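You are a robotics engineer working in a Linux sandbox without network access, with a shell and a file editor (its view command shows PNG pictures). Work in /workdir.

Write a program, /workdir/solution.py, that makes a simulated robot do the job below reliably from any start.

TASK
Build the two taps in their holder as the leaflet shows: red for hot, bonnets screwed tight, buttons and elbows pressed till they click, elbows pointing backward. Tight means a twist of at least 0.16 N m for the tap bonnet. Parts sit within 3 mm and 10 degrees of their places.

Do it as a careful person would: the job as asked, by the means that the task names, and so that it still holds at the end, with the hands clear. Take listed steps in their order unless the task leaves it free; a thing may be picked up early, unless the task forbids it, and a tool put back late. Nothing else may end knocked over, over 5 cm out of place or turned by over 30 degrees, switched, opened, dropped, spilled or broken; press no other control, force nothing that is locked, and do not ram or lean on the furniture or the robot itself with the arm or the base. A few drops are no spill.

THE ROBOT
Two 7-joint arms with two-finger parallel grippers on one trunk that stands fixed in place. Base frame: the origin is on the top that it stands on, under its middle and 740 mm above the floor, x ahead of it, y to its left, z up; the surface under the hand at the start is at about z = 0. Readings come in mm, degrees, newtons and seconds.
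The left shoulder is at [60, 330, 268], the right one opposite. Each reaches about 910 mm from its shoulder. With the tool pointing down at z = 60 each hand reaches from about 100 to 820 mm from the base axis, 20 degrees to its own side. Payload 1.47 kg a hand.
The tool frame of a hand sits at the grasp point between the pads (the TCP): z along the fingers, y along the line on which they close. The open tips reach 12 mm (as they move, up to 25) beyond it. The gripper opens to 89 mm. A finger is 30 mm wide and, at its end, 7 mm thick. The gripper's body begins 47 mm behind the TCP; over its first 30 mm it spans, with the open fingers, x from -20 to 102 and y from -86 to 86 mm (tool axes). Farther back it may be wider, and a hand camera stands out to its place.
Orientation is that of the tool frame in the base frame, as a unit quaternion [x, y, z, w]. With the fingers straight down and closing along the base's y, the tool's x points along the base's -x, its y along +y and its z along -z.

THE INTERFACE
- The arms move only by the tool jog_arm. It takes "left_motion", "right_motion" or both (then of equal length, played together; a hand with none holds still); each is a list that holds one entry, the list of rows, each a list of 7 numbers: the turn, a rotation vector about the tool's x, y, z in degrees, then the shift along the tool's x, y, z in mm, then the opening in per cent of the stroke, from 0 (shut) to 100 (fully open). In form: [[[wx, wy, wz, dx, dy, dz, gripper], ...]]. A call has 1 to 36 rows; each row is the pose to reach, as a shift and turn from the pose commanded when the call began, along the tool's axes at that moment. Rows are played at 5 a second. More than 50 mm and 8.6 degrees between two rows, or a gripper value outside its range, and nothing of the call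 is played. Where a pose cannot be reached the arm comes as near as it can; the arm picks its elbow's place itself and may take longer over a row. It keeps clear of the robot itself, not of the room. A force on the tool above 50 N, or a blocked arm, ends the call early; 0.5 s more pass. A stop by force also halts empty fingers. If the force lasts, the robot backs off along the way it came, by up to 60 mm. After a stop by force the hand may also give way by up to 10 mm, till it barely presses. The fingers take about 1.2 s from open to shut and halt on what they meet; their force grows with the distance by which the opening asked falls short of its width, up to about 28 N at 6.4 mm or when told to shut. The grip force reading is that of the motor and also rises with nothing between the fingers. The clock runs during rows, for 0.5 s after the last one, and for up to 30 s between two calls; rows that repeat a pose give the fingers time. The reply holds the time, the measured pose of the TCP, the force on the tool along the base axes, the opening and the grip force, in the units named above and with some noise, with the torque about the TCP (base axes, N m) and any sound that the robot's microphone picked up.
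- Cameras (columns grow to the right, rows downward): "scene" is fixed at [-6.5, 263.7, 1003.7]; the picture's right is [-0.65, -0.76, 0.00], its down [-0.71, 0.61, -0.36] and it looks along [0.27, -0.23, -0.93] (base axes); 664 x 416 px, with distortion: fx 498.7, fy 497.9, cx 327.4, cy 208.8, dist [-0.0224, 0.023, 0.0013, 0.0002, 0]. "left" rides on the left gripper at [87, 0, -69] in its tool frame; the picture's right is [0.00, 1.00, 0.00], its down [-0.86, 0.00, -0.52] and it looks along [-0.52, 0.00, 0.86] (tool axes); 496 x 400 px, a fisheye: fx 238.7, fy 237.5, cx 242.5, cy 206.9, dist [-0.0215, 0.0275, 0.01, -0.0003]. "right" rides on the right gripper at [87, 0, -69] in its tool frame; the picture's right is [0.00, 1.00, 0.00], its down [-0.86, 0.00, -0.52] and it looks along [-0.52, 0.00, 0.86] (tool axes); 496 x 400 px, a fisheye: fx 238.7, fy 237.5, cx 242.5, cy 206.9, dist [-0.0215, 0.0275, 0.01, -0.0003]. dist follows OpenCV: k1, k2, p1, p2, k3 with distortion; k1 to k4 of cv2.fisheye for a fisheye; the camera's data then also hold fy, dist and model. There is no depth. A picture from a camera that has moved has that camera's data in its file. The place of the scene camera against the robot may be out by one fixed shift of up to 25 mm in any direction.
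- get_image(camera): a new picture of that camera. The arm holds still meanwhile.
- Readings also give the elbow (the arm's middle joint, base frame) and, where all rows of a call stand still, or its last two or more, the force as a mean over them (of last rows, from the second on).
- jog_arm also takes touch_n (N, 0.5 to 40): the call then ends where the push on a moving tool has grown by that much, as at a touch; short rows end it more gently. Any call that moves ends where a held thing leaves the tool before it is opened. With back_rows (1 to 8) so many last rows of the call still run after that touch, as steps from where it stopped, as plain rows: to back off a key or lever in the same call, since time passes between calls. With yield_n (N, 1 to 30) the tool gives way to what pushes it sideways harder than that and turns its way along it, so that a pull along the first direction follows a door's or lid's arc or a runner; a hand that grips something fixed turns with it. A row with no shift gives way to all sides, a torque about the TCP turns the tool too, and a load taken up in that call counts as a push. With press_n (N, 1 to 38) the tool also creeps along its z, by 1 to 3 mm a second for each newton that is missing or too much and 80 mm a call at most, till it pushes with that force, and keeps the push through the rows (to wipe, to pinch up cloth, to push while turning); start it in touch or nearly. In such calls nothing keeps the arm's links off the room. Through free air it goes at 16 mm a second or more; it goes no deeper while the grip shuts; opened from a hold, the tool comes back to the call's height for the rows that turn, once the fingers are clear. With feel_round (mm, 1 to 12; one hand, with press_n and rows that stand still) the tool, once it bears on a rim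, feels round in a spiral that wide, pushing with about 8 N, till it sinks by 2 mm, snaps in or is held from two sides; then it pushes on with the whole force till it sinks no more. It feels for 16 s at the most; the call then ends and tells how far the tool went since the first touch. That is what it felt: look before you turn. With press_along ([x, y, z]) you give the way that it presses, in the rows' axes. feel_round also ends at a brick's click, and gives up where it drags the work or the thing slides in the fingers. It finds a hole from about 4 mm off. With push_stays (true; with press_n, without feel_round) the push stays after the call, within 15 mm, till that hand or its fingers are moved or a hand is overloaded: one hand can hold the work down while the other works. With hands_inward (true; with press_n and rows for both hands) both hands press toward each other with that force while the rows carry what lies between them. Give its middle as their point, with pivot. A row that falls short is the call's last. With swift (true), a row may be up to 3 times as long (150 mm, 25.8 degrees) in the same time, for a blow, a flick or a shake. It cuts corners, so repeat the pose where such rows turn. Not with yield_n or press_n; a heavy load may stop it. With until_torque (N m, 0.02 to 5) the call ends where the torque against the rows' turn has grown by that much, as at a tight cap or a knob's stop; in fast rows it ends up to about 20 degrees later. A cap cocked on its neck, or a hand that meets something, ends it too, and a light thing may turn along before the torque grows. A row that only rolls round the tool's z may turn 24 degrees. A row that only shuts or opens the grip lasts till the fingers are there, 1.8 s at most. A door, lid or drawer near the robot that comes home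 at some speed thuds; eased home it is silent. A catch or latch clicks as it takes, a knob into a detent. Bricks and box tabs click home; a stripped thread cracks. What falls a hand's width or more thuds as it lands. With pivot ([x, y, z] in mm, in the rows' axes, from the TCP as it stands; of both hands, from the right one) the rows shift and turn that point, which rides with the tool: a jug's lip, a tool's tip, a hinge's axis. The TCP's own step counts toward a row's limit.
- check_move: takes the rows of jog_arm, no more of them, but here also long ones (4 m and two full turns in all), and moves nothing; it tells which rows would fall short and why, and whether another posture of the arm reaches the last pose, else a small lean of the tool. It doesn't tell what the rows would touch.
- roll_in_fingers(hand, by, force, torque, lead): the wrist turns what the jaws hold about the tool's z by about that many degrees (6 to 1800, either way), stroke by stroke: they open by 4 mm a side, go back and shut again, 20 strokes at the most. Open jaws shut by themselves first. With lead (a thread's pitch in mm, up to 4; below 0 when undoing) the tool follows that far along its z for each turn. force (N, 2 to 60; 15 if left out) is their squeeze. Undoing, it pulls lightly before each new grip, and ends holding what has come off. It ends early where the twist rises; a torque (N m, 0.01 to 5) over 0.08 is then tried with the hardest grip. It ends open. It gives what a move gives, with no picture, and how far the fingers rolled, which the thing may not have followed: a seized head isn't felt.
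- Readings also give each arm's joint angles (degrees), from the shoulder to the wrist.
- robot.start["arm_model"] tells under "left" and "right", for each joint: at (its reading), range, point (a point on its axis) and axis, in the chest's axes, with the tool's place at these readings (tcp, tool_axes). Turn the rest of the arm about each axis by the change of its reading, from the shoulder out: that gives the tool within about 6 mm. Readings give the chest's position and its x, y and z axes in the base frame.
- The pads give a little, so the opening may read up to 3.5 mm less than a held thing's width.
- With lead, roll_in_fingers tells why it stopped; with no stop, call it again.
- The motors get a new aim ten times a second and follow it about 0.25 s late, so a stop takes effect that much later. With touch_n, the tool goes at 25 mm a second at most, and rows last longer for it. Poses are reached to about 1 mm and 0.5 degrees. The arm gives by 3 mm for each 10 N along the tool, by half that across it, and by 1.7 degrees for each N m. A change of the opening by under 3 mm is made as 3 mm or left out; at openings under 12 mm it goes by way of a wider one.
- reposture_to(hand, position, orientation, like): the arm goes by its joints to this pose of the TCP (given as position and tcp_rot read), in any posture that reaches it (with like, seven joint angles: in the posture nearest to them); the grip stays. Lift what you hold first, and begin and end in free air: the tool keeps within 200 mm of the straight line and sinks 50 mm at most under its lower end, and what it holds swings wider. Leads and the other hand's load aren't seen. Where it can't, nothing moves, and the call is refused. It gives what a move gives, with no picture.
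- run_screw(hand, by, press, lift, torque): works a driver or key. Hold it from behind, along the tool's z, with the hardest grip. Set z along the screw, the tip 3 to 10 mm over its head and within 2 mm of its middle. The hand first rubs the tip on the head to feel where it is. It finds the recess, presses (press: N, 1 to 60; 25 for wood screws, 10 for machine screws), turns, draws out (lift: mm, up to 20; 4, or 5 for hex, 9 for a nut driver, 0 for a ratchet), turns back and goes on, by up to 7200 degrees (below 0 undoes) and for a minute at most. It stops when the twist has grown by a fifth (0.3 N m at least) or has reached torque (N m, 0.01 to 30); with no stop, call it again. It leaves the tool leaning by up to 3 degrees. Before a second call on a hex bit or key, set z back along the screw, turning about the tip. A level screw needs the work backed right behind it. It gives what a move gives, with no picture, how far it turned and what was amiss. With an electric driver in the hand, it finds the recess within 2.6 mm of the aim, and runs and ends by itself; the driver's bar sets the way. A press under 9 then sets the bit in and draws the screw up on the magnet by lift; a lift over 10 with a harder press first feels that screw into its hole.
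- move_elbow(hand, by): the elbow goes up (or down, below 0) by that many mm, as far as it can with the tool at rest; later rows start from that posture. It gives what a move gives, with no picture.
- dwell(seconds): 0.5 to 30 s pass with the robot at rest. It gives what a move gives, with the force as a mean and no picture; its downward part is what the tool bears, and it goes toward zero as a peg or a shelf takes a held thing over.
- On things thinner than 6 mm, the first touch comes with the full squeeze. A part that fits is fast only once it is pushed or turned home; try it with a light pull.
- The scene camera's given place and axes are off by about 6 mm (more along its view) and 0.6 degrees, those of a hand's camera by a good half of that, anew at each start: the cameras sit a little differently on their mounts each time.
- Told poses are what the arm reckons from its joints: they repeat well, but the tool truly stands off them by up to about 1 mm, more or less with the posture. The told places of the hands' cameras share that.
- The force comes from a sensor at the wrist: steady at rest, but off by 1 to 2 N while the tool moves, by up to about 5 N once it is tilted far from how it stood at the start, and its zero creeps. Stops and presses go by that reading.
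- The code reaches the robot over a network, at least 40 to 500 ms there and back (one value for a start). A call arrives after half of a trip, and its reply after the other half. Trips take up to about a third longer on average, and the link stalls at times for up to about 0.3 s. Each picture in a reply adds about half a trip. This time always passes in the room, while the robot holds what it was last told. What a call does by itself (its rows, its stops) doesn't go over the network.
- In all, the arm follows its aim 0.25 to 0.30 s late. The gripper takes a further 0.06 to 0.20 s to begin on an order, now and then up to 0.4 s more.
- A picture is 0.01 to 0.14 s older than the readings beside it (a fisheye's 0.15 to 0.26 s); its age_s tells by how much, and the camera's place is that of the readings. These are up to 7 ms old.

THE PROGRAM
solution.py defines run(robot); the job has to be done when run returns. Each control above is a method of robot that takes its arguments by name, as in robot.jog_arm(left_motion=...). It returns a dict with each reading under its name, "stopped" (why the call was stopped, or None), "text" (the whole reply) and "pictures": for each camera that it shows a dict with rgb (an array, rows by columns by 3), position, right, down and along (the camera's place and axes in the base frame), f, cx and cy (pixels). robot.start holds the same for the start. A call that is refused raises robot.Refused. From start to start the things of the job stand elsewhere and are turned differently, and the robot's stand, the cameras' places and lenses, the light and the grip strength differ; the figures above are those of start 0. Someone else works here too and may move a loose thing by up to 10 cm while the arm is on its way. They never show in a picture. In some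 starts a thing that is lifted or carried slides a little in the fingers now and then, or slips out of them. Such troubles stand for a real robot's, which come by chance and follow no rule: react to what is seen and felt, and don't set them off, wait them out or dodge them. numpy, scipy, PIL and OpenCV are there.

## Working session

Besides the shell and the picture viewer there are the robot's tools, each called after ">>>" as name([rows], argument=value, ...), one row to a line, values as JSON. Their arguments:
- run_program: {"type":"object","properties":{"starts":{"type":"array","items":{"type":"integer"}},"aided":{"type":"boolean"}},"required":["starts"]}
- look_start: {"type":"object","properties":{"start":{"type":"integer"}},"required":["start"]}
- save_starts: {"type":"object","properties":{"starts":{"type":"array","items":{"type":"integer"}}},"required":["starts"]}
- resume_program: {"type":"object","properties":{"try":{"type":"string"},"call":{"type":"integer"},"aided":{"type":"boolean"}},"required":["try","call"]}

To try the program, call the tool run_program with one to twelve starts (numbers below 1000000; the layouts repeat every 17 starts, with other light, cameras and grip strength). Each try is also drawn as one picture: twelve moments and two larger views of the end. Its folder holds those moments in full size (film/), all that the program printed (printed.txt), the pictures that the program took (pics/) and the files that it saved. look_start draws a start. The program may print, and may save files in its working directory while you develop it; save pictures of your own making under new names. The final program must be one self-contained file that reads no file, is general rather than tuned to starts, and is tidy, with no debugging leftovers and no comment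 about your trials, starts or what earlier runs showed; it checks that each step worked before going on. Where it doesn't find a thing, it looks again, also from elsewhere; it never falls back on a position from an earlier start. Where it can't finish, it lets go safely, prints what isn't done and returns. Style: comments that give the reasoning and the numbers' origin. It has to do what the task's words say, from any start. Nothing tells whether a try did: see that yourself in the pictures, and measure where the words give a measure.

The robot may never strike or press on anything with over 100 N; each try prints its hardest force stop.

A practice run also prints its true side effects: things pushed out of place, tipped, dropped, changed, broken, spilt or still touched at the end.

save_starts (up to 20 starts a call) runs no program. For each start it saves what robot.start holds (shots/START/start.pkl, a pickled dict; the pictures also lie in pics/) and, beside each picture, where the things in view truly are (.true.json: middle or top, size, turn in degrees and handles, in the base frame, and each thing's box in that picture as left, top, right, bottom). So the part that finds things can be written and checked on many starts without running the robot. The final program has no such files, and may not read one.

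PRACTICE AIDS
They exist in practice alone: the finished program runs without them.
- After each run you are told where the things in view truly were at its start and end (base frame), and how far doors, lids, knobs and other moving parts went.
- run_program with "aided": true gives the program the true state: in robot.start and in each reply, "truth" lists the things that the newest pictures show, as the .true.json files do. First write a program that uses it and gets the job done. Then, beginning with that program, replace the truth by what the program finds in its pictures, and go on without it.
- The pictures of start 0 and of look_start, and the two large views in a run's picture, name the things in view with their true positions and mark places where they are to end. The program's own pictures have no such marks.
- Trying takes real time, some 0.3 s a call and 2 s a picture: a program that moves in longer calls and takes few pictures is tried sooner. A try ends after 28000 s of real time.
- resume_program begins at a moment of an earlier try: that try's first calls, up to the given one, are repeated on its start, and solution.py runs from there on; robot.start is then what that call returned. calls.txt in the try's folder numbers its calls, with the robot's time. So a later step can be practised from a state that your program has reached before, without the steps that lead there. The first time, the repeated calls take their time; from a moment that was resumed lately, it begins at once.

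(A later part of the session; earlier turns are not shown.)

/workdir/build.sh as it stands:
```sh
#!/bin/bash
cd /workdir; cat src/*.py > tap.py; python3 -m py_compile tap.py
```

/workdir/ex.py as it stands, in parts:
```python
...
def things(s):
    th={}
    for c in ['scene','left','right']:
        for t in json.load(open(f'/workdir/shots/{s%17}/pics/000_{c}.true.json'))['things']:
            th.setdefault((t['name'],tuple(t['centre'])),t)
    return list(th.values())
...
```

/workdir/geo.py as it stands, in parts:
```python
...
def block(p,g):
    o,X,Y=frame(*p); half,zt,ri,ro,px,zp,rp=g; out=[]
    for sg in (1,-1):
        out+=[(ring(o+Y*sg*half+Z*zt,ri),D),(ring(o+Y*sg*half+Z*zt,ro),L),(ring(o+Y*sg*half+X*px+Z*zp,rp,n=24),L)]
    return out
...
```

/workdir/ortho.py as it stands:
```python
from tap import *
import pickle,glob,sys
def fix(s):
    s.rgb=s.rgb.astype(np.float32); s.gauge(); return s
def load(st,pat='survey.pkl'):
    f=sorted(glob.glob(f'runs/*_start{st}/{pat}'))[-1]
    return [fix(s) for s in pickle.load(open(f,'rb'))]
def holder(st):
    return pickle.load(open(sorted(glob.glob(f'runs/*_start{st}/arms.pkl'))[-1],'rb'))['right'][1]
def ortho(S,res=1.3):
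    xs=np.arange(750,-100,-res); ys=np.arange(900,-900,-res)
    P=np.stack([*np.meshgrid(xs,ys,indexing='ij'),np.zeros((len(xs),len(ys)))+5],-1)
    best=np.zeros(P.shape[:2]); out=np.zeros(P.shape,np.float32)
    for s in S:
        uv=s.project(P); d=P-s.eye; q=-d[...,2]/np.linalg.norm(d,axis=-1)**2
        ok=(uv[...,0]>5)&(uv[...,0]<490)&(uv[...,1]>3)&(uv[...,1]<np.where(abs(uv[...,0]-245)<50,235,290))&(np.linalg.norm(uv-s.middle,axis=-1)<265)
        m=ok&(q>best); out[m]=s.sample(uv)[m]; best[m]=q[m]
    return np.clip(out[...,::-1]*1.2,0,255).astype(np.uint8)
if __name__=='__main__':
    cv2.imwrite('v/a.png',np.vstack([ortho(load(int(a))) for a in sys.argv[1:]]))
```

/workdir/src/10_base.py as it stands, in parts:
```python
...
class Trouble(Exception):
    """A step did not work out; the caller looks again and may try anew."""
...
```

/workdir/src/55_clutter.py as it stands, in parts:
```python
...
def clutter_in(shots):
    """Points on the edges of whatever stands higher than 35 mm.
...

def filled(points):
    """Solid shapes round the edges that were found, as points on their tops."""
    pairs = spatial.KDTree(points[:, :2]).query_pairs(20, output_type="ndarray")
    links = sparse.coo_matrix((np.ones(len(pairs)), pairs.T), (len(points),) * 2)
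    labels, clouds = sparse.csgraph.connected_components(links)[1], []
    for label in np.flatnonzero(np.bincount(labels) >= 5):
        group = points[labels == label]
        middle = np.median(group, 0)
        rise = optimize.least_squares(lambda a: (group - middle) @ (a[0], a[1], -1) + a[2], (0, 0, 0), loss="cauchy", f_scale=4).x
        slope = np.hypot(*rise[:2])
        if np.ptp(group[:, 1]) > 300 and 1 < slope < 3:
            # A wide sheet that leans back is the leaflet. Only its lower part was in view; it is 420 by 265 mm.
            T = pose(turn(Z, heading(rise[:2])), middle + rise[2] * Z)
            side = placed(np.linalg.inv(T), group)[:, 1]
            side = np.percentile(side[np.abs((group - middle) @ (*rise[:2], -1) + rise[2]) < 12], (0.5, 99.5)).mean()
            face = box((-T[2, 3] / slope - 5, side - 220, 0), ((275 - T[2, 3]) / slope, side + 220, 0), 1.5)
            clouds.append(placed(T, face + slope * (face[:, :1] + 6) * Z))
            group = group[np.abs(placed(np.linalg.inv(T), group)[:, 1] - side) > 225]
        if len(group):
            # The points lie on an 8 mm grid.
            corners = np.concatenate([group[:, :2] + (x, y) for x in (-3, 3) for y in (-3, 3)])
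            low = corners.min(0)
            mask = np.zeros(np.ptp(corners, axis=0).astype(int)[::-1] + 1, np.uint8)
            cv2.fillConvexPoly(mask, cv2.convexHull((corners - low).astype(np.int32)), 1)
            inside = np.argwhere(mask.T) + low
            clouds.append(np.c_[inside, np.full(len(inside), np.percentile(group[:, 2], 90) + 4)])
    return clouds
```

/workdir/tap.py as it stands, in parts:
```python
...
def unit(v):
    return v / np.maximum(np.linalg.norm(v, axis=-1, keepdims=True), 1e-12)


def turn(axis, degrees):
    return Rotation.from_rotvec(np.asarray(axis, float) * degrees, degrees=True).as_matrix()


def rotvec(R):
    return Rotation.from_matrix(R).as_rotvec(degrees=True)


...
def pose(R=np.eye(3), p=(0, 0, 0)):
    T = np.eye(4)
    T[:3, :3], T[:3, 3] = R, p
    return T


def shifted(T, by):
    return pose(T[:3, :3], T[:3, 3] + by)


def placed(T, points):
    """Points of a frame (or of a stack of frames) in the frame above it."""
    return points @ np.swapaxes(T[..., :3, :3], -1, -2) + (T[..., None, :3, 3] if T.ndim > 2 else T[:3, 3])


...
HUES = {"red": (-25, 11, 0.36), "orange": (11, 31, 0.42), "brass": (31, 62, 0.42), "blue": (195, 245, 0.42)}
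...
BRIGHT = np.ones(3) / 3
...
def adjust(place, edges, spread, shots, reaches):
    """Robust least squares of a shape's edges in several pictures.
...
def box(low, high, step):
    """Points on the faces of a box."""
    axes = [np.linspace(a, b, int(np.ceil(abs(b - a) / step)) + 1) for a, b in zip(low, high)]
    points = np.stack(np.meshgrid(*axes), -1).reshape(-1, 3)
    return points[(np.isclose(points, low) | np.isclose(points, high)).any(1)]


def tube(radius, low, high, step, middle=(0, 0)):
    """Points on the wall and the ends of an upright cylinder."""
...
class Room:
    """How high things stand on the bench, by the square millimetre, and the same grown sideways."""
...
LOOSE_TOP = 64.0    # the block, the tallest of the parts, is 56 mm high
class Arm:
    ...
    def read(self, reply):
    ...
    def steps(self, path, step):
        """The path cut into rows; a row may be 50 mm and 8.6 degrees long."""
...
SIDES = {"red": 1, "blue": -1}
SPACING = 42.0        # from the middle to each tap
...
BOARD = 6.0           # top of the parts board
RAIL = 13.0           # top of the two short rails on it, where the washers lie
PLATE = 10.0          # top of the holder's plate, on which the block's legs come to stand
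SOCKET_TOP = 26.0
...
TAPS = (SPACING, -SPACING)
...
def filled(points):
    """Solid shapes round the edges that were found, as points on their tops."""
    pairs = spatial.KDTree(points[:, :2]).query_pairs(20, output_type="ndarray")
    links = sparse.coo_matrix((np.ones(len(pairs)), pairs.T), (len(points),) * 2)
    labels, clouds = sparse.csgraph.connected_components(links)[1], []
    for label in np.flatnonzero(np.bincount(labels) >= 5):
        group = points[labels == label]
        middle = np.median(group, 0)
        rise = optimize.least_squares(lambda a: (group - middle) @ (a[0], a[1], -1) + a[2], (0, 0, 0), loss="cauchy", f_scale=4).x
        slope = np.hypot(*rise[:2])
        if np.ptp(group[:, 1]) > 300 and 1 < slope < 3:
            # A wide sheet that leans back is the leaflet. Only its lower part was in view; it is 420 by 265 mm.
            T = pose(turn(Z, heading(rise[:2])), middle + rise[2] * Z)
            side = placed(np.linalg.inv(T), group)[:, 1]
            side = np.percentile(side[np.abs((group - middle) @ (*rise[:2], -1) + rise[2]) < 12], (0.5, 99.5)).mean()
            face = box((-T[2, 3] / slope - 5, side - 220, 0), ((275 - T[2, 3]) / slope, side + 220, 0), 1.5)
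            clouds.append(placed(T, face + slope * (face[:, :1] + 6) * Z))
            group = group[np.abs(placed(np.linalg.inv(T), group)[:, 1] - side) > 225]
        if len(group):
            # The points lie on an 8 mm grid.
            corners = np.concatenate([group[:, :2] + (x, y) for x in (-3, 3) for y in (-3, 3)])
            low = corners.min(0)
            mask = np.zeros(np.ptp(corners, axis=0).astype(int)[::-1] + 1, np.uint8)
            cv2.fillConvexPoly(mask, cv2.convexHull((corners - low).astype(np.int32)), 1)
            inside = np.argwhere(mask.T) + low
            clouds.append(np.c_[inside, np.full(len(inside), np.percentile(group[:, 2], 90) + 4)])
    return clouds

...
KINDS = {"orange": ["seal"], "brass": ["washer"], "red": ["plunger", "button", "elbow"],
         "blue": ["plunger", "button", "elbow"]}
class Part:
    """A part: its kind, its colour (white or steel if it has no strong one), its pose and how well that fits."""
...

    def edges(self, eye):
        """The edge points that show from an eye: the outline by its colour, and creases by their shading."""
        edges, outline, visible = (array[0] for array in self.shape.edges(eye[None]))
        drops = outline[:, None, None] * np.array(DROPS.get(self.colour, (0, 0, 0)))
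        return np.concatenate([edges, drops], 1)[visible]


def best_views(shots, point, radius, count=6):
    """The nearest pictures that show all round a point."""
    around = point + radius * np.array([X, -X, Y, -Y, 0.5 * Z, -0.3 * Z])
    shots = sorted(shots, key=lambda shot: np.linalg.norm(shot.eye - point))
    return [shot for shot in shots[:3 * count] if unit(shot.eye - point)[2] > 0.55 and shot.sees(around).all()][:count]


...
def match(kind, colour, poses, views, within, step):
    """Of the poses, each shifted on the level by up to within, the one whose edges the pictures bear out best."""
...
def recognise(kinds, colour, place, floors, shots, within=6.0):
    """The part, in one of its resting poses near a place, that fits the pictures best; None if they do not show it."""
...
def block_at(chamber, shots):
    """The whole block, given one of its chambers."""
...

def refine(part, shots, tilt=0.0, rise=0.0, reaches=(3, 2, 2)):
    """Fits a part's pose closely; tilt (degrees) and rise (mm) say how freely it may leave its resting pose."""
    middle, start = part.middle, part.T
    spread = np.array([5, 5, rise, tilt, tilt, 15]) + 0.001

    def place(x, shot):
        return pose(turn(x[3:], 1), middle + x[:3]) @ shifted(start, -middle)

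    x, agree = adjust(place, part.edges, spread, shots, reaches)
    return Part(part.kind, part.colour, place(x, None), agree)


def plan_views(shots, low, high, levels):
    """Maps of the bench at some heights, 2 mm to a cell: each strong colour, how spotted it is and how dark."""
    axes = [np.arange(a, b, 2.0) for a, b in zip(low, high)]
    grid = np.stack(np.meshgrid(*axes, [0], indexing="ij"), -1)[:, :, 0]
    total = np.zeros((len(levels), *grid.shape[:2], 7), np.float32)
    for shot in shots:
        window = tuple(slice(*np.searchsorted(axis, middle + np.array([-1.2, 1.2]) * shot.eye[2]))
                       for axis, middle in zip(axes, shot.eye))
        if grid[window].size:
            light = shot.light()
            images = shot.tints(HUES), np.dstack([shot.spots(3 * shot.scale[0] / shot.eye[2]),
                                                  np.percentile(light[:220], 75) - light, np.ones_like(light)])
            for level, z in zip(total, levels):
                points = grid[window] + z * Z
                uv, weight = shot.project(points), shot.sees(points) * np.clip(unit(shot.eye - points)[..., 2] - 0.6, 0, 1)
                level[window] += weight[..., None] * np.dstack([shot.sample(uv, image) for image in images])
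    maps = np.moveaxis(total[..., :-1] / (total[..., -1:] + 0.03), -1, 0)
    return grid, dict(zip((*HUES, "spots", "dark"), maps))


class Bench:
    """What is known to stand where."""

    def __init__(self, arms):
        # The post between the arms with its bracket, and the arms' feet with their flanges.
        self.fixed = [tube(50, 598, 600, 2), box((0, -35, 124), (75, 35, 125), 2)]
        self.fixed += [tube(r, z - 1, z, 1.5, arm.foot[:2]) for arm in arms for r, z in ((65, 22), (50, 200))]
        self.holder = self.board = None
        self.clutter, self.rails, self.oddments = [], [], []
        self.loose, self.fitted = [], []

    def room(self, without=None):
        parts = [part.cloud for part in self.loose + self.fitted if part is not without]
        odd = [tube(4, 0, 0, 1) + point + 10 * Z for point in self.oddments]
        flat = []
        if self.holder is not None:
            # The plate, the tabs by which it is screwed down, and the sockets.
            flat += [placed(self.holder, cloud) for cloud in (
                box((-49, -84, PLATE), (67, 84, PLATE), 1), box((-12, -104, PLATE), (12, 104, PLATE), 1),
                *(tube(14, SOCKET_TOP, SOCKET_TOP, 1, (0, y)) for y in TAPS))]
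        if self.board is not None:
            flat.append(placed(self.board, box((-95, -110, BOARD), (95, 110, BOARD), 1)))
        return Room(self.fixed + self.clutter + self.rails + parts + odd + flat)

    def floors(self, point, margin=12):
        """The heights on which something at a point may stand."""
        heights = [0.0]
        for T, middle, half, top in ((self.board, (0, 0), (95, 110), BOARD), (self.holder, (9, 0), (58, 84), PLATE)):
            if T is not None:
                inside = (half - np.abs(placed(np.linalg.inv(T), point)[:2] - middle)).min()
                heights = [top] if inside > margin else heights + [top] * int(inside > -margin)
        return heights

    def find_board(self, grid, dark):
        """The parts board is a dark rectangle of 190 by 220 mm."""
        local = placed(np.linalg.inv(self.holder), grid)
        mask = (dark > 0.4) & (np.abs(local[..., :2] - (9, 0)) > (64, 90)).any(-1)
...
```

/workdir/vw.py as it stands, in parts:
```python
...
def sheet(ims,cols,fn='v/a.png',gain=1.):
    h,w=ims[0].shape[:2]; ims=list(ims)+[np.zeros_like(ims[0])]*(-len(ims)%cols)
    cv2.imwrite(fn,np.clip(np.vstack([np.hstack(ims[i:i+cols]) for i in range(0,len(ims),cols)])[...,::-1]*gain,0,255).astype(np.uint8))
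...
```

View /workdir/v/a.png

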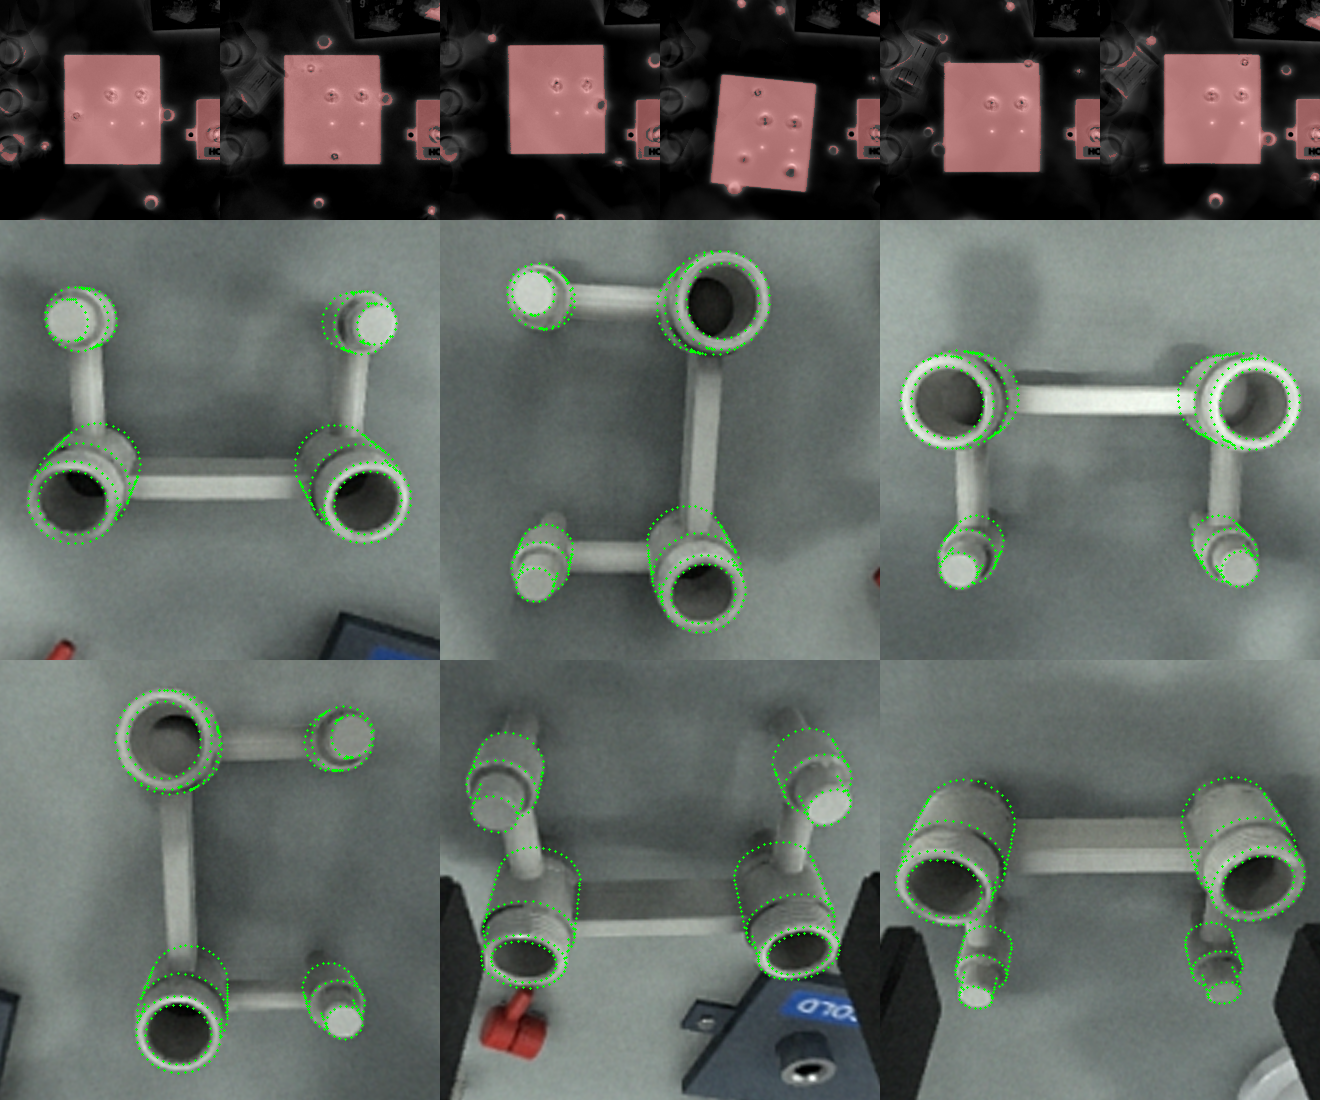

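```bash
cd /workdir; python3 - <<'E'
s=open('/workdir/src/60_finding.py').read()
a=s.index('def refine(part'); b=s.index('def plan_views')
s=s[:a]+'''def refine(part, shots, tilt=0.0, rise=0.0, above=-1.0):
    """Fits a part's pose closely, by its edges above a height on it.

    tilt (degrees) and rise (mm) say how freely it may leave the pose it has.
    """
    middle, start = part.middle, part.T
    if part.shape.coils:
        # Thin wire has no edges to speak of, so the search is repeated in finer steps.
        yaws = [0] if abs(start[2, 2]) > 0.99 else range(-12, 13, 3)
        poses = np.array([pose(turn(Z, yaw), middle) @ shifted(start, -middle) for yaw in yaws])
        return match(part.kind, part.colour, poses, best_views(shots, middle, 10) or shots, 1.5, 0.3)[0]

    def place(x, shot):
        return pose(turn(x[3:], 1), middle + x[:3]) @ shifted(start, -middle)

    x, agree = adjust(place, lambda eye: part.edges(eye, above), np.array([5, 5, rise, tilt, tilt, 15]) + 0.001, shots, (3, 2, 2))
    return Part(part.kind, part.colour, place(x, None), agree)


def settle(part, shots):
    """A loose part's pose, closely. It lies as it would on a level unless it plainly leans on an edge."""
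    free = part
    for _ in range(2):
        free = refine(free, shots, tilt=10, rise=3)
    leaning = np.linalg.norm(rotvec(free.T[:3, :3] @ part.T[:3, :3].T)[:2]) > 8
    level = refine(part, shots, rise=0.5)
    return free if leaning and free.score > level.score + 0.05 else level


'''+s[b:]
s=s.replace('''    def edges(self, eye):
        """The edge points that show from an eye: the outline by its colour, and creases by their shading."""''','''    def edges(self, eye, above=-1.0):
        """The edge points that show from an eye: the outline by its colour, and creases by their shading."""''')
s=s.replace("return np.concatenate([edges, drops], 1)[visible]","return np.concatenate([edges, drops], 1)[visible & (edges[:, 0, 2] > above)]")
a=s.index('    maps = np.moveaxis(total')
s=s[:a]+'''    maps = np.moveaxis(total[..., :-1] / (total[..., -1:] + 0.03), -1, 0)
    return grid, dict(zip((*HUES, "spots", "dark"), maps), seen=total[0, ..., -1] > 0.2)


def board_in(shots, grid, dark):
    """The parts board, a dark rectangle of 220 by 190 mm, or None."""
    # What a disc of 70 mm cannot enter is a part at the board's edge.
    inner = ndimage.distance_transform_edt(ndimage.binary_fill_holes(dark)) > 17
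    labels, count = ndimage.label(inner)
    for label in range(1, count + 1):
        middle, size, angle = cv2.minAreaRect(grid[labels == label][:, :2].astype(np.float32))
        if abs(min(size) + 70 - 190) < 15 and abs(max(size) + 70 - 220) < 15:
            first = pose(turn(Z, angle + 90 * (size[1] > size[0])), (*middle, 0))
            corners = np.array([(110, 95, BOARD), (-110, 95, BOARD), (-110, -95, BOARD), (110, -95, BOARD)])
            edges = np.concatenate([line(a, b, np.cross(unit(b - a), Z), -BRIGHT, 20) for a, b in zip(corners, np.roll(corners, -1, 0))])

            def place(x, shot):
                return first @ pose(turn(Z, x[2]), (*x[:2], 0))

            return place(adjust(place, lambda eye: edges, (5, 5, 3), best_views(shots, first[:3, 3], 20), (4, 2))[0], None)
    return None


class Bench:
    """What is known to stand where."""

    def __init__(self, arms):
        # The post between the arms with its bracket, and the arms' feet with their flanges.
        self.fixed = [tube(50, 598, 600, 1.5), box((0, -35, 125), (75, 35, 125), 1.5)]
        self.fixed += [tube(r, z, z, 1.5, arm.foot[:2]) for arm in arms for r, z in ((65, 22), (50, 200))]
        self.holder = self.board = None
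        self.clutter, self.rails = [], []
        self.loose, self.fitted = [], []
        self.specks = []   # small grey things: pegs on the board, or springs that were not seen well enough

    def room(self, without=None):
        clouds = self.fixed + self.clutter + self.rails
        clouds += [part.cloud for part in self.loose + self.fitted if part is not without]
        clouds += [tube(3, 10, 10, 1) + speck.T[:3, 3] for speck in self.specks if speck is not without]
        if self.holder is not None:
            # The plate, the tabs by which it is screwed down, and the sockets.
            clouds += [placed(self.holder, cloud) for cloud in (
                box((-49, -84, PLATE), (67, 84, PLATE), 1), box((-12, -104, PLATE), (12, 104, PLATE), 1),
                *(tube(14, SOCKET_TOP, SOCKET_TOP, 1, (0, y)) for y in TAPS))]
        if self.board is not None:
            clouds.append(placed(self.board, box((-110, -95, BOARD), (110, 95, BOARD), 1)))
        return Room(clouds)

    def floors(self, point, margin=12):
        """The heights on which something at a point may stand."""
        heights = [0.0]
        for T, middle, half, top in ((self.board, (0, 0), (110, 95), BOARD), (self.holder, (9, 0), (58, 84), PLATE)):
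            if T is not None:
                inside = (half - np.abs(placed(np.linalg.inv(T), point)[:2] - middle)).min()
                heights = [top] if inside > margin else heights + [top] * int(inside > -margin)
        return heights

    def scan(self, shots, middle, half, close):
        """Looks for loose parts within half (x and y) of a point; what it finds replaces what was known there."""
        grid, maps = plan_views(shots, middle[:2] - half, middle[:2] + half, (7, 20, 56))
        local = placed(np.linalg.inv(self.holder), grid)
        local[..., 1] = np.abs(local[..., 1])
        if self.board is None:
            self.board = board_in(shots, grid, (maps["dark"][0] > 0.4) & (np.abs(local[..., :2] - (9, 0)) > (64, 90)).any(-1))
        # The bench ends 50 mm behind the robot's middle, for all that the arms can do there.
        inner = ndimage.binary_erosion(maps["seen"], iterations=8) & (grid[..., 0] > -10)
        taken = ~maps["seen"] | (np.linalg.norm(local[..., :2] - (0, SPACING), axis=-1) < 16)

        def cells(points):
            return tuple(np.rint((points[..., :2] - grid[0, 0, :2]) / 2).astype(int).clip(0, np.array(taken.shape) - 1).T)

        def take(cloud, margin):
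            free = np.ones_like(taken)
            free[cells(cloud)] = False
            taken[ndimage.distance_transform_edt(free) <= margin / 2] = True

        def peaks(level, least):
            spots = maps["spots"][level]
            top = (spots == ndimage.maximum_filter(spots, 7)) & (spots > least) & inner & ~taken
            return grid[top][np.argsort(-spots[top])]

        take(np.concatenate(self.fixed + self.clutter + [part.cloud for part in self.fitted]), 3)
        label = (np.abs(local[..., :2] - (-34, SPACING)) < (14, 31)).all(-1)
        found = []
        for colour, kinds in KINDS.items():
            labels, count = ndimage.label((maps[colour][:2].max(0) > 0.5) & ~taken & ~(label & (colour in SIDES)))
            for patch in (labels == k + 1 for k in range(count)):
                # The smallest part, a washer on its edge, covers 90 square mm; an elbow, blurred by its height, 1300.
                if 12 < patch.sum() < 400 and inner[patch].any():
                    place = grid[patch].mean(0)
                    part = recognise(kinds, colour, place, self.floors(place) + [RAIL] * (colour == "brass"), shots)
                    if part is not None and part.score > 0.35:
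                        found.append(part)
        if self.board is not None and not self.rails:
            self.rails = [placed(pose(self.board[:3, :3], part.middle * (1, 1, 0)), box((-14, -4, RAIL), (14, 4, RAIL), 1))
                          for part in found if part.kind == "washer" and part.T[2, 3] > PLATE + 1]
        for cloud in [part.cloud for part in found] + self.rails:
            take(cloud, 5)
        # The labels' letters, the screws in the tabs and the corners of plate and board make spots too.
        taken |= label | (np.linalg.norm(local[..., :2] - (0, 97), axis=-1) < 14)
        take(placed(self.holder, np.array([(x, y, 0) for x in (-49, 67) for y in (-84, 84)])), 6)
        if self.board is not None:
            take(placed(self.board, np.array([(x, y, 0) for x in (-110, 110) for y in (-95, 95)])), 6)
        if not self.fitted:
            chambers = [recognise(["chamber"], "white", place, self.floors(place), shots, 12) for place in peaks(2, 2.5)[:25]]
            chambers = sorted((part for part in chambers if part is not None and part.score > 0.45), key=lambda part: -part.score)
            blocks = [block_at(chamber, shots) for chamber in chambers[:2]]
            if blocks and max(block.score for block in blocks) > 0.35:
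                found.append(max(blocks, key=lambda block: block.score))
                take(found[-1].cloud, 8)
        for place in peaks(1, 2.5):
            if not taken[cells(place)]:
                part = recognise(["bonnet"], "white", place, self.floors(place), shots, 12)
                if part is not None and part.score > 0.5 and not taken[cells(part.middle)]:
                    found.append(part)
                    take(part.cloud, 6)
        specks = []
        for place in peaks(0, 1.8):
            part = None if taken[cells(place)] else recognise(["spring"], "steel", place, self.floors(place), shots, 3.6)
            if part is not None and part.score > 0.3:
                found.append(part)
                take(part.cloud, 4)
            elif part is not None:
                # From afar a spring on the grey bench is no more than a speck; on the dark board it stands out.
                likely = not close and max(self.floors(place, 0)) == 0
                specks.append(Part("spring", "steel", pose(p=place + max(self.floors(place, 0)) * Z),
                                   likely * (part.score + 0.1 * maps["spots"][0][cells(place)])))

        def unseen(parts):
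            return [part for part in parts if not inner[cells(part.middle)]
                    and all(np.linalg.norm((part.middle - new.middle)[:2]) > 15 for new in found)]

        self.loose, self.specks = unseen(self.loose) + found, unseen(self.specks) + specks
'''
open('/workdir/src/60_finding.py','w').write(s)
s=open('/workdir/src/55_clutter.py').read()
s=s.replace('''            face = box((-T[2, 3] / slope - 5, side - 220, 0), ((275 - T[2, 3]) / slope, side + 220, 0), 1.5)
            clouds.append(placed(T, face + slope * (face[:, :1] + 6) * Z))''','''            face = box((-T[2, 3] / slope - 8, side - 220, 0), (250, side + 220, 0), 1.5)
            clouds.append(placed(T, face + np.minimum(slope * (face[:, :1] + 10), 275 - T[2, 3]) * Z))''')
open('/workdir/src/55_clutter.py','w').write(s)
E
./build.sh; cat > t1.py <<'E'
from tap import *
import ortho,vw,glob,time,sys,ex,pickle,os
class A:
    def __init__(s,y): s.foot=np.array([60,y,0.])
for st in map(int,sys.argv[1:]):
    S=ortho.load(st); H=ortho.holder(st); t0=time.time(); th=[t for t in ex.things(st) if not any(w in t['name'] for w in('leaflet','board','box'))]
    B=Bench([A(330),A(-330)]); B.holder=H
    P=pickle.load(open(f'v/cl{st}.pkl','rb'))
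    B.clutter=[c for c in filled(P) if c[:,2].max()>72 or c[:,0].min()>560]
    B.scan(S,np.array([300,H[1,3],0]),np.array([340,490]),False); found=B.loose; odd=sorted(B.specks,key=lambda q:-q.score)
    pickle.dump(B,open(f'v/bench{st}.pkl','wb'))
    def near(q):
        p=q.middle; t=min(th,key=lambda t:np.linalg.norm(np.array(t['centre'][:2])-p[:2])); d=np.linalg.norm(np.array(t['centre'][:2])-p[:2])
        ok=q.kind in t['name'] and d<14 and (q.colour in t['name'] or q.colour not in SIDES)
        return ok,t,d
    line=[]; miss=[t for t in th]
    for q in found:
        ok,t,d=near(q); up=np.degrees(np.arccos(q.T[2,2].clip(-1,1)))
        if ok and t in miss: miss.remove(t)
        if not ok or abs(up-t['tilt'])>30: line.append(f"{'' if ok else 'FALSE '}{q.colour} {q.kind} s{q.score:.2f} tilt{up:.0f}/{t['tilt']} @{(q.middle-H[:3,3])[:2].round()}")
    print('start',st,'%.0fs'%(time.time()-t0),'' if B.board is not None else 'NO BOARD',len(B.rails),len(found),line,'MISS',[t['name'] for t in miss],'|',' '.join(f"{'S' if near(q)[0] else ''}{q.score:.2f}"+('' if near(q)[0] or q.score<.3 else '(%d,%d)'%tuple((q.middle)[:2])) for q in odd[:5]),len(odd))
E
(python3 t1.py 102 104 106 108 110 112 114 116 118 > v/o1.txt 2>&1 &  python3 t1.py 103 105 107 109 111 113 115 117 > v/o2.txt 2>&1; wait); cat v/o1.txt v/o2.txt
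```

```text
start 102 12s  2 15 [] MISS [] | 0.38(426,-185) 0.36(-8,338) 0.36(594,106) 0.36(610,-145) 0.35(560,-113) 17
start 104 12s  2 14 [] MISS ['spring'] | S0.51 S0.51 0.48(596,-6) 0.44(526,-238) 0.44(608,0) 23
start 106 8s  2 13 ['white bonnet s0.61 tilt180/0 @[-171.  -13.]'] MISS ['spring', 'spring'] | S0.50 S0.43 0.37(566,432) 0.36(208,-205) 0.35(-8,338) 9
start 108 9s  2 13 [] MISS ['spring'] | 0.57(106,87) S0.50 0.28 0.00 0.00 5
start 110 8s  2 14 [] MISS ['red plunger'] | 0.33(374,419) 0.29 0.00 3
start 112 9s  2 14 [] MISS ['spring'] | S0.42 0.41(564,382) 0.40(568,490) 0.33(580,416) 0.30(564,278) 12
start 114 8s  2 15 ['FALSE blue button s0.67 tilt0/0 @[-213.  154.]'] MISS [] | 0.31(-6,-308) 0.00 0.00 3
start 116 9s  2 15 [] MISS [] | 0.29 0.00 0.00 3
start 118 8s  2 13 [] MISS ['spring', 'spring'] | S0.62 S0.40 0.00 0.00 4
start 103 11s  2 16 ['FALSE blue button s0.38 tilt0/0 @[-30. 362.]'] MISS [] | 0.33(2,291) 0.00 0.00 3
start 105 9s  2 15 [] MISS [] | 0.42(-8,337) 0.00 0.00 3
start 107 10s  2 14 [] MISS ['spring'] | 0.58(-8,338) 0.36(234,430) 0.35(236,416) 0.32(2,290) 0.30 8
start 109 8s  2 14 [] MISS ['spring'] | S0.42 0.00 0.00 3
start 111 9s  2 13 [] MISS ['spring', 'spring'] | S0.63 0.46(-8,337) S0.39 0.00 0.00 5
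start 113 9s  2 14 [] MISS ['spring'] | S0.69 0.31(72,53) 0.27 0.00 0.00 5
start 115 9s  2 15 [] MISS [] | 0.45(50,-249) 0.37(-6,-307) 0.36(44,-201) 0.34(40,-233) 0.34(52,-191) 7
start 117 8s  2 13 ['FALSE orange seal s0.71 tilt0/0 @[-218.  252.]'] MISS ['spring', 'spring'] | S0.60 S0.53 0.27 0.00 0.00 5
```

```bash
cd /workdir; cat > t2.py <<'E'
from tap import *
import pickle,ex,vw,sys
ims=[]
for st in range(102,119):
    B=pickle.load(open(f'v/bench{st}.pkl','rb')); R=B.room(); h=R.grown[1][300:1100,550:2050][::-4,::-4]
    im=cv2.applyColorMap(np.uint8(np.clip(np.sqrt(h)*15,0,255)),cv2.COLORMAP_JET)[...,::-1].copy()
    lf=[t for t in ex.things(st) if 'leaflet' in t['name']][0]
    c=np.array([(x,y,0) for x,y in((-210,-96),(210,-96),(210,96),(-210,96))])@turn(Z,lf['yaw']).T+lf['centre']
    cv2.polylines(im,[np.int32(np.c_[(800-c[:,1])/4,(750-c[:,0])/4])],True,(255,255,255))
    ims.append(vw.label(im,str(st)))
vw.sheet(ims,4)
E
python3 t2.py
```

```text
Traceback (most recent call last):
  File "/workdir/t2.py", line 7, in <module>
    lf=[t for t in ex.things(st) if 'leaflet' in t['name']][0]
       ~~~~~~~~~~~~~~~~~~~~~~~~~~~~~~~~~~~~~~~~~~~~~~~~~~~~^^^
IndexError: list index out of range
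```

View /workdir/v/a.png

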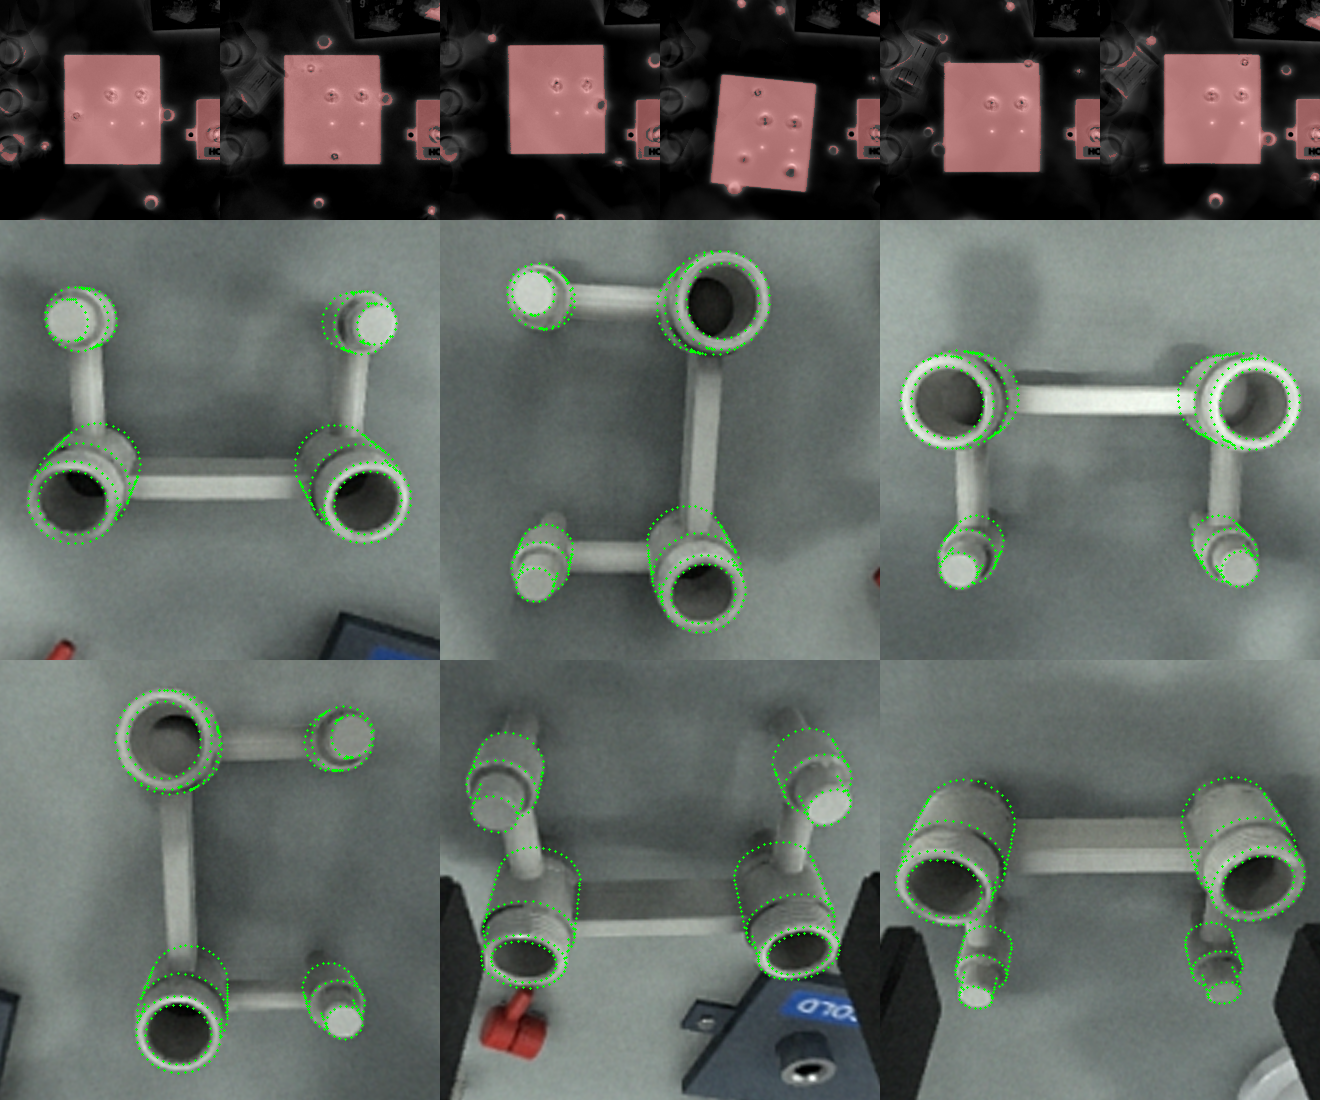

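```bash
cd /workdir; python3 - <<'E'
s=open('t2.py').read()
s=s.replace("""    lf=[t for t in ex.things(st) if 'leaflet' in t['name']][0]
    c=""","""    for lf in [t for t in ex.things(st) if 'tap leaflet' in t['name']]:
        c=""").replace("    cv2.polylines","        cv2.polylines")
open('t2.py','w').write(s)
E
python3 t2.py && echo ok
```

```text
ok
```

View /workdir/v/a.png

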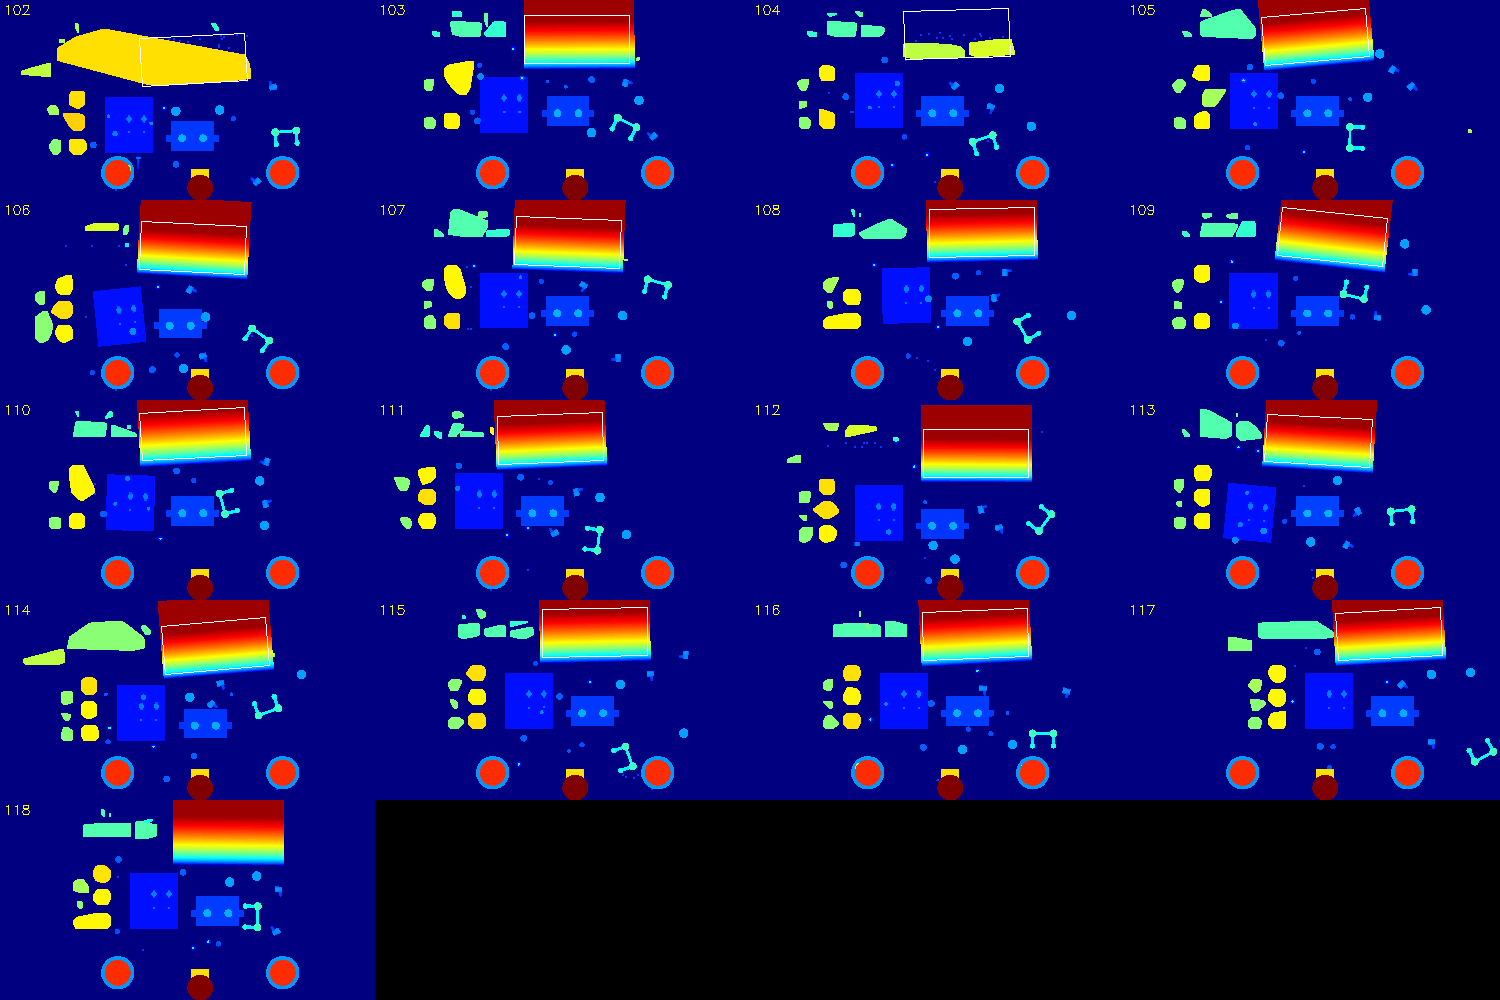

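```bash
cd /workdir; python3 - <<'E'
s=open('/workdir/src/55_clutter.py').read()
s=s[:s.index('def filled')]+'''def leaflet_in(points):
    """The leaflet, a sheet 420 mm wide and 265 high that leans back by 35 degrees, as points on top of it.

    Only its lower part is in view. Also tells which of the points belong to it.
    """
    slope, best = np.tan(np.radians(55)), (0, None, None)
    for yaw in range(-20, 21):
        local = points @ turn(Z, yaw)
        # Cast along the slope on to the bench, the sheet's points gather on its lower edge.
        votes = np.histogram2d(local[:, 0] - local[:, 2] / slope, local[:, 1], (np.arange(300, 702, 2), np.arange(-900, 905, 5)))[0]
        votes = ndimage.gaussian_filter(ndimage.uniform_filter(votes, (3, 82)), 1.5)
        i, j = np.unravel_index(votes.argmax(), votes.shape)
        best = max(best, (votes.max(), yaw, (301 + 2 * i, 5 * j - 900, 0)), key=lambda entry: entry[0])
    if best[1] is None:
        raise Trouble("the leaflet was not found")
    T = pose(turn(Z, best[1])) @ pose(p=best[2])
    ramp, local = box((-6, -220, 0), (300, 220, 0), 1.5), placed(np.linalg.inv(T), points)
    return (placed(T, ramp + np.minimum(slope * (ramp[:, :1] + 8), 275) * Z),
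            (local[:, 0] > -15) & (np.abs(local[:, 1]) < 230))


def filled(points):
    """Points on top of the solid things whose edges were found; a stray point with few neighbours is left out."""
    points = points[spatial.KDTree(points).query_ball_point(points, 17, return_length=True) > 3]
    if not len(points):
        return np.zeros((0, 3))
    low = points.min(0) * (1, 1, 0) - (60, 60, 0)
    cells = ((points - low)[:, :2] / 4).astype(int)
    heights = np.zeros(cells.max(0) + 16, np.float32)
    np.maximum.at(heights, tuple(cells.T), points[:, 2].astype(np.float32) + 4)
    # A lid shows only by its rim, so whatever a disc of 70 mm cannot enter is filled in.
    heights = cv2.morphologyEx(cv2.dilate(heights, np.ones((2, 2))), cv2.MORPH_CLOSE, cv2.getStructuringElement(cv2.MORPH_ELLIPSE, (17, 17)))
    heights = np.kron(heights, np.ones((2, 2)))
    return np.c_[np.argwhere(heights) * 2 - 3, heights[heights > 0]] + low
'''
open('/workdir/src/55_clutter.py','w').write(s)
s=open('/workdir/src/60_finding.py').read()
s=s.replace('''        # The post between the arms with its bracket, and the arms' feet with their flanges.
        self.fixed = [tube(50, 598, 600, 1.5), box((0, -35, 125), (75, 35, 125), 1.5)]
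        self.fixed += [tube(r, z, z, 1.5, arm.foot[:2]) for arm in arms for r, z in ((65, 22), (50, 200))]
''','''        # The post between the arms with its bracket, and the arms' feet with their flanges and plugs.
        self.fixed = [tube(50, 600, 600, 1.5), box((0, -35, 125), (75, 35, 125), 1.5)]
        self.fixed += [cloud + arm.foot for arm in arms for cloud in (
            tube(65, 22, 22, 1.5), tube(50, 200, 200, 1.5), box((-100, -40, 70), (-45, 40, 70), 1.5))]
''')
s=s.replace('''    def scan(self, shots, middle, half, close):''','''    def chart(self, shots):
        """Takes stock of the whole bench. The parts lie within 490 mm to either side of the holder."""
        points = clutter_in(shots)
        leaflet, on_it = leaflet_in(points)
        points = points[~on_it]
        # The pictures end about 630 mm ahead; cartons may stand there.
        self.clutter = [leaflet, filled(points[points[:, 2] > LOOSE_TOP]), box((630, -700, 100), (750, 900, 100), 2)]
        self.scan(shots, np.array([300, self.holder[1, 3], 0]), np.array([340, 490]), close=False)
        # Low edges that belong to no part are clutter too.
        parts = spatial.KDTree(np.concatenate([part.cloud[:, :2] for part in self.loose] + [np.zeros((1, 2))]))
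        self.clutter.append(filled(points[parts.query(points[:, :2])[0] > 16]))
        things = spatial.KDTree(np.concatenate(self.clutter)[:, :2])
        self.specks = [speck for speck in self.specks if things.query(speck.middle[:2])[0] > 10]

    def scan(self, shots, middle, half, close):''')
s=s.replace("        # The bench ends 50 mm behind the robot's middle, for all that the arms can do there.\n","        # Nothing is looked for at the rim of what was seen, nor behind the robot.\n")
open('/workdir/src/60_finding.py','w').write(s)
s=open('t1.py').read()
s=s.replace("""    B.clutter=[c for c in filled(P) if c[:,2].max()>72 or c[:,0].min()>560]
    B.scan(S,np.array([300,H[1,3],0]),np.array([340,490]),False);""","""    import tap; tap.clutter_in=lambda S:P
    B.chart(S);""")
open('t1.py','w').write(s)
E
./build.sh; (python3 t1.py 102 104 106 108 110 112 114 116 118 > v/o1.txt 2>&1 &  python3 t1.py 103 105 107 109 111 113 115 117 > v/o2.txt 2>&1; wait); cat v/o1.txt v/o2.txt; python3 t2.py
```

```text
start 102 8s  2 15 [] MISS [] | 0.27 0.00 0.00 3
start 104 7s  2 14 [] MISS ['spring'] | S0.51 S0.51 0.33(186,-150) 0.27 0.00 6
start 106 7s  2 13 ['white bonnet s0.61 tilt180/0 @[-171.  -13.]'] MISS ['spring', 'spring'] | S0.50 S0.43 0.36(208,-205) 0.00 0.00 5
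start 108 8s  2 13 [] MISS ['spring'] | 0.57(106,87) S0.50 0.28 0.00 0.00 5
start 110 7s  2 15 ['FALSE red plunger s0.45 tilt98/0 @[ 86. 396.]'] MISS ['red plunger'] | 0.00 1
start 112 7s  2 14 [] MISS ['spring'] | S0.42 0.38(606,-315) 0.00 0.00 4
start 114 7s  2 15 ['FALSE blue button s0.67 tilt0/0 @[-213.  154.]'] MISS [] | 0.00 0.00 2
start 116 8s  2 15 [] MISS [] | 0.29 0.00 0.00 3
start 118 7s  2 13 [] MISS ['spring', 'spring'] | S0.62 S0.40 0.00 0.00 4
start 103 11s  2 16 ['FALSE blue button s0.38 tilt0/0 @[-30. 362.]'] MISS [] | 0.00 0.00 2
start 105 7s  2 15 [] MISS [] | 0.00 0.00 2
start 107 9s  2 14 [] MISS ['spring'] | 0.36(234,430) 0.35(236,416) 0.30 S0.27 0.26 7
start 109 7s  2 14 [] MISS ['spring'] | S0.42 0.00 0.00 3
start 111 7s  2 13 [] MISS ['spring', 'spring'] | S0.63 S0.39 0.00 0.00 4
start 113 8s  2 14 [] MISS ['spring'] | S0.69 0.31(72,53) 0.27 0.00 0.00 5
start 115 7s  2 15 [] MISS [] | 0.45(50,-249) 0.36(44,-201) 0.34(40,-233) 0.34(52,-191) 0.00 6
start 117 7s  2 13 ['FALSE orange seal s0.71 tilt0/0 @[-218.  252.]'] MISS ['spring', 'spring'] | S0.60 S0.53 0.27 0.00 0.00 5
```

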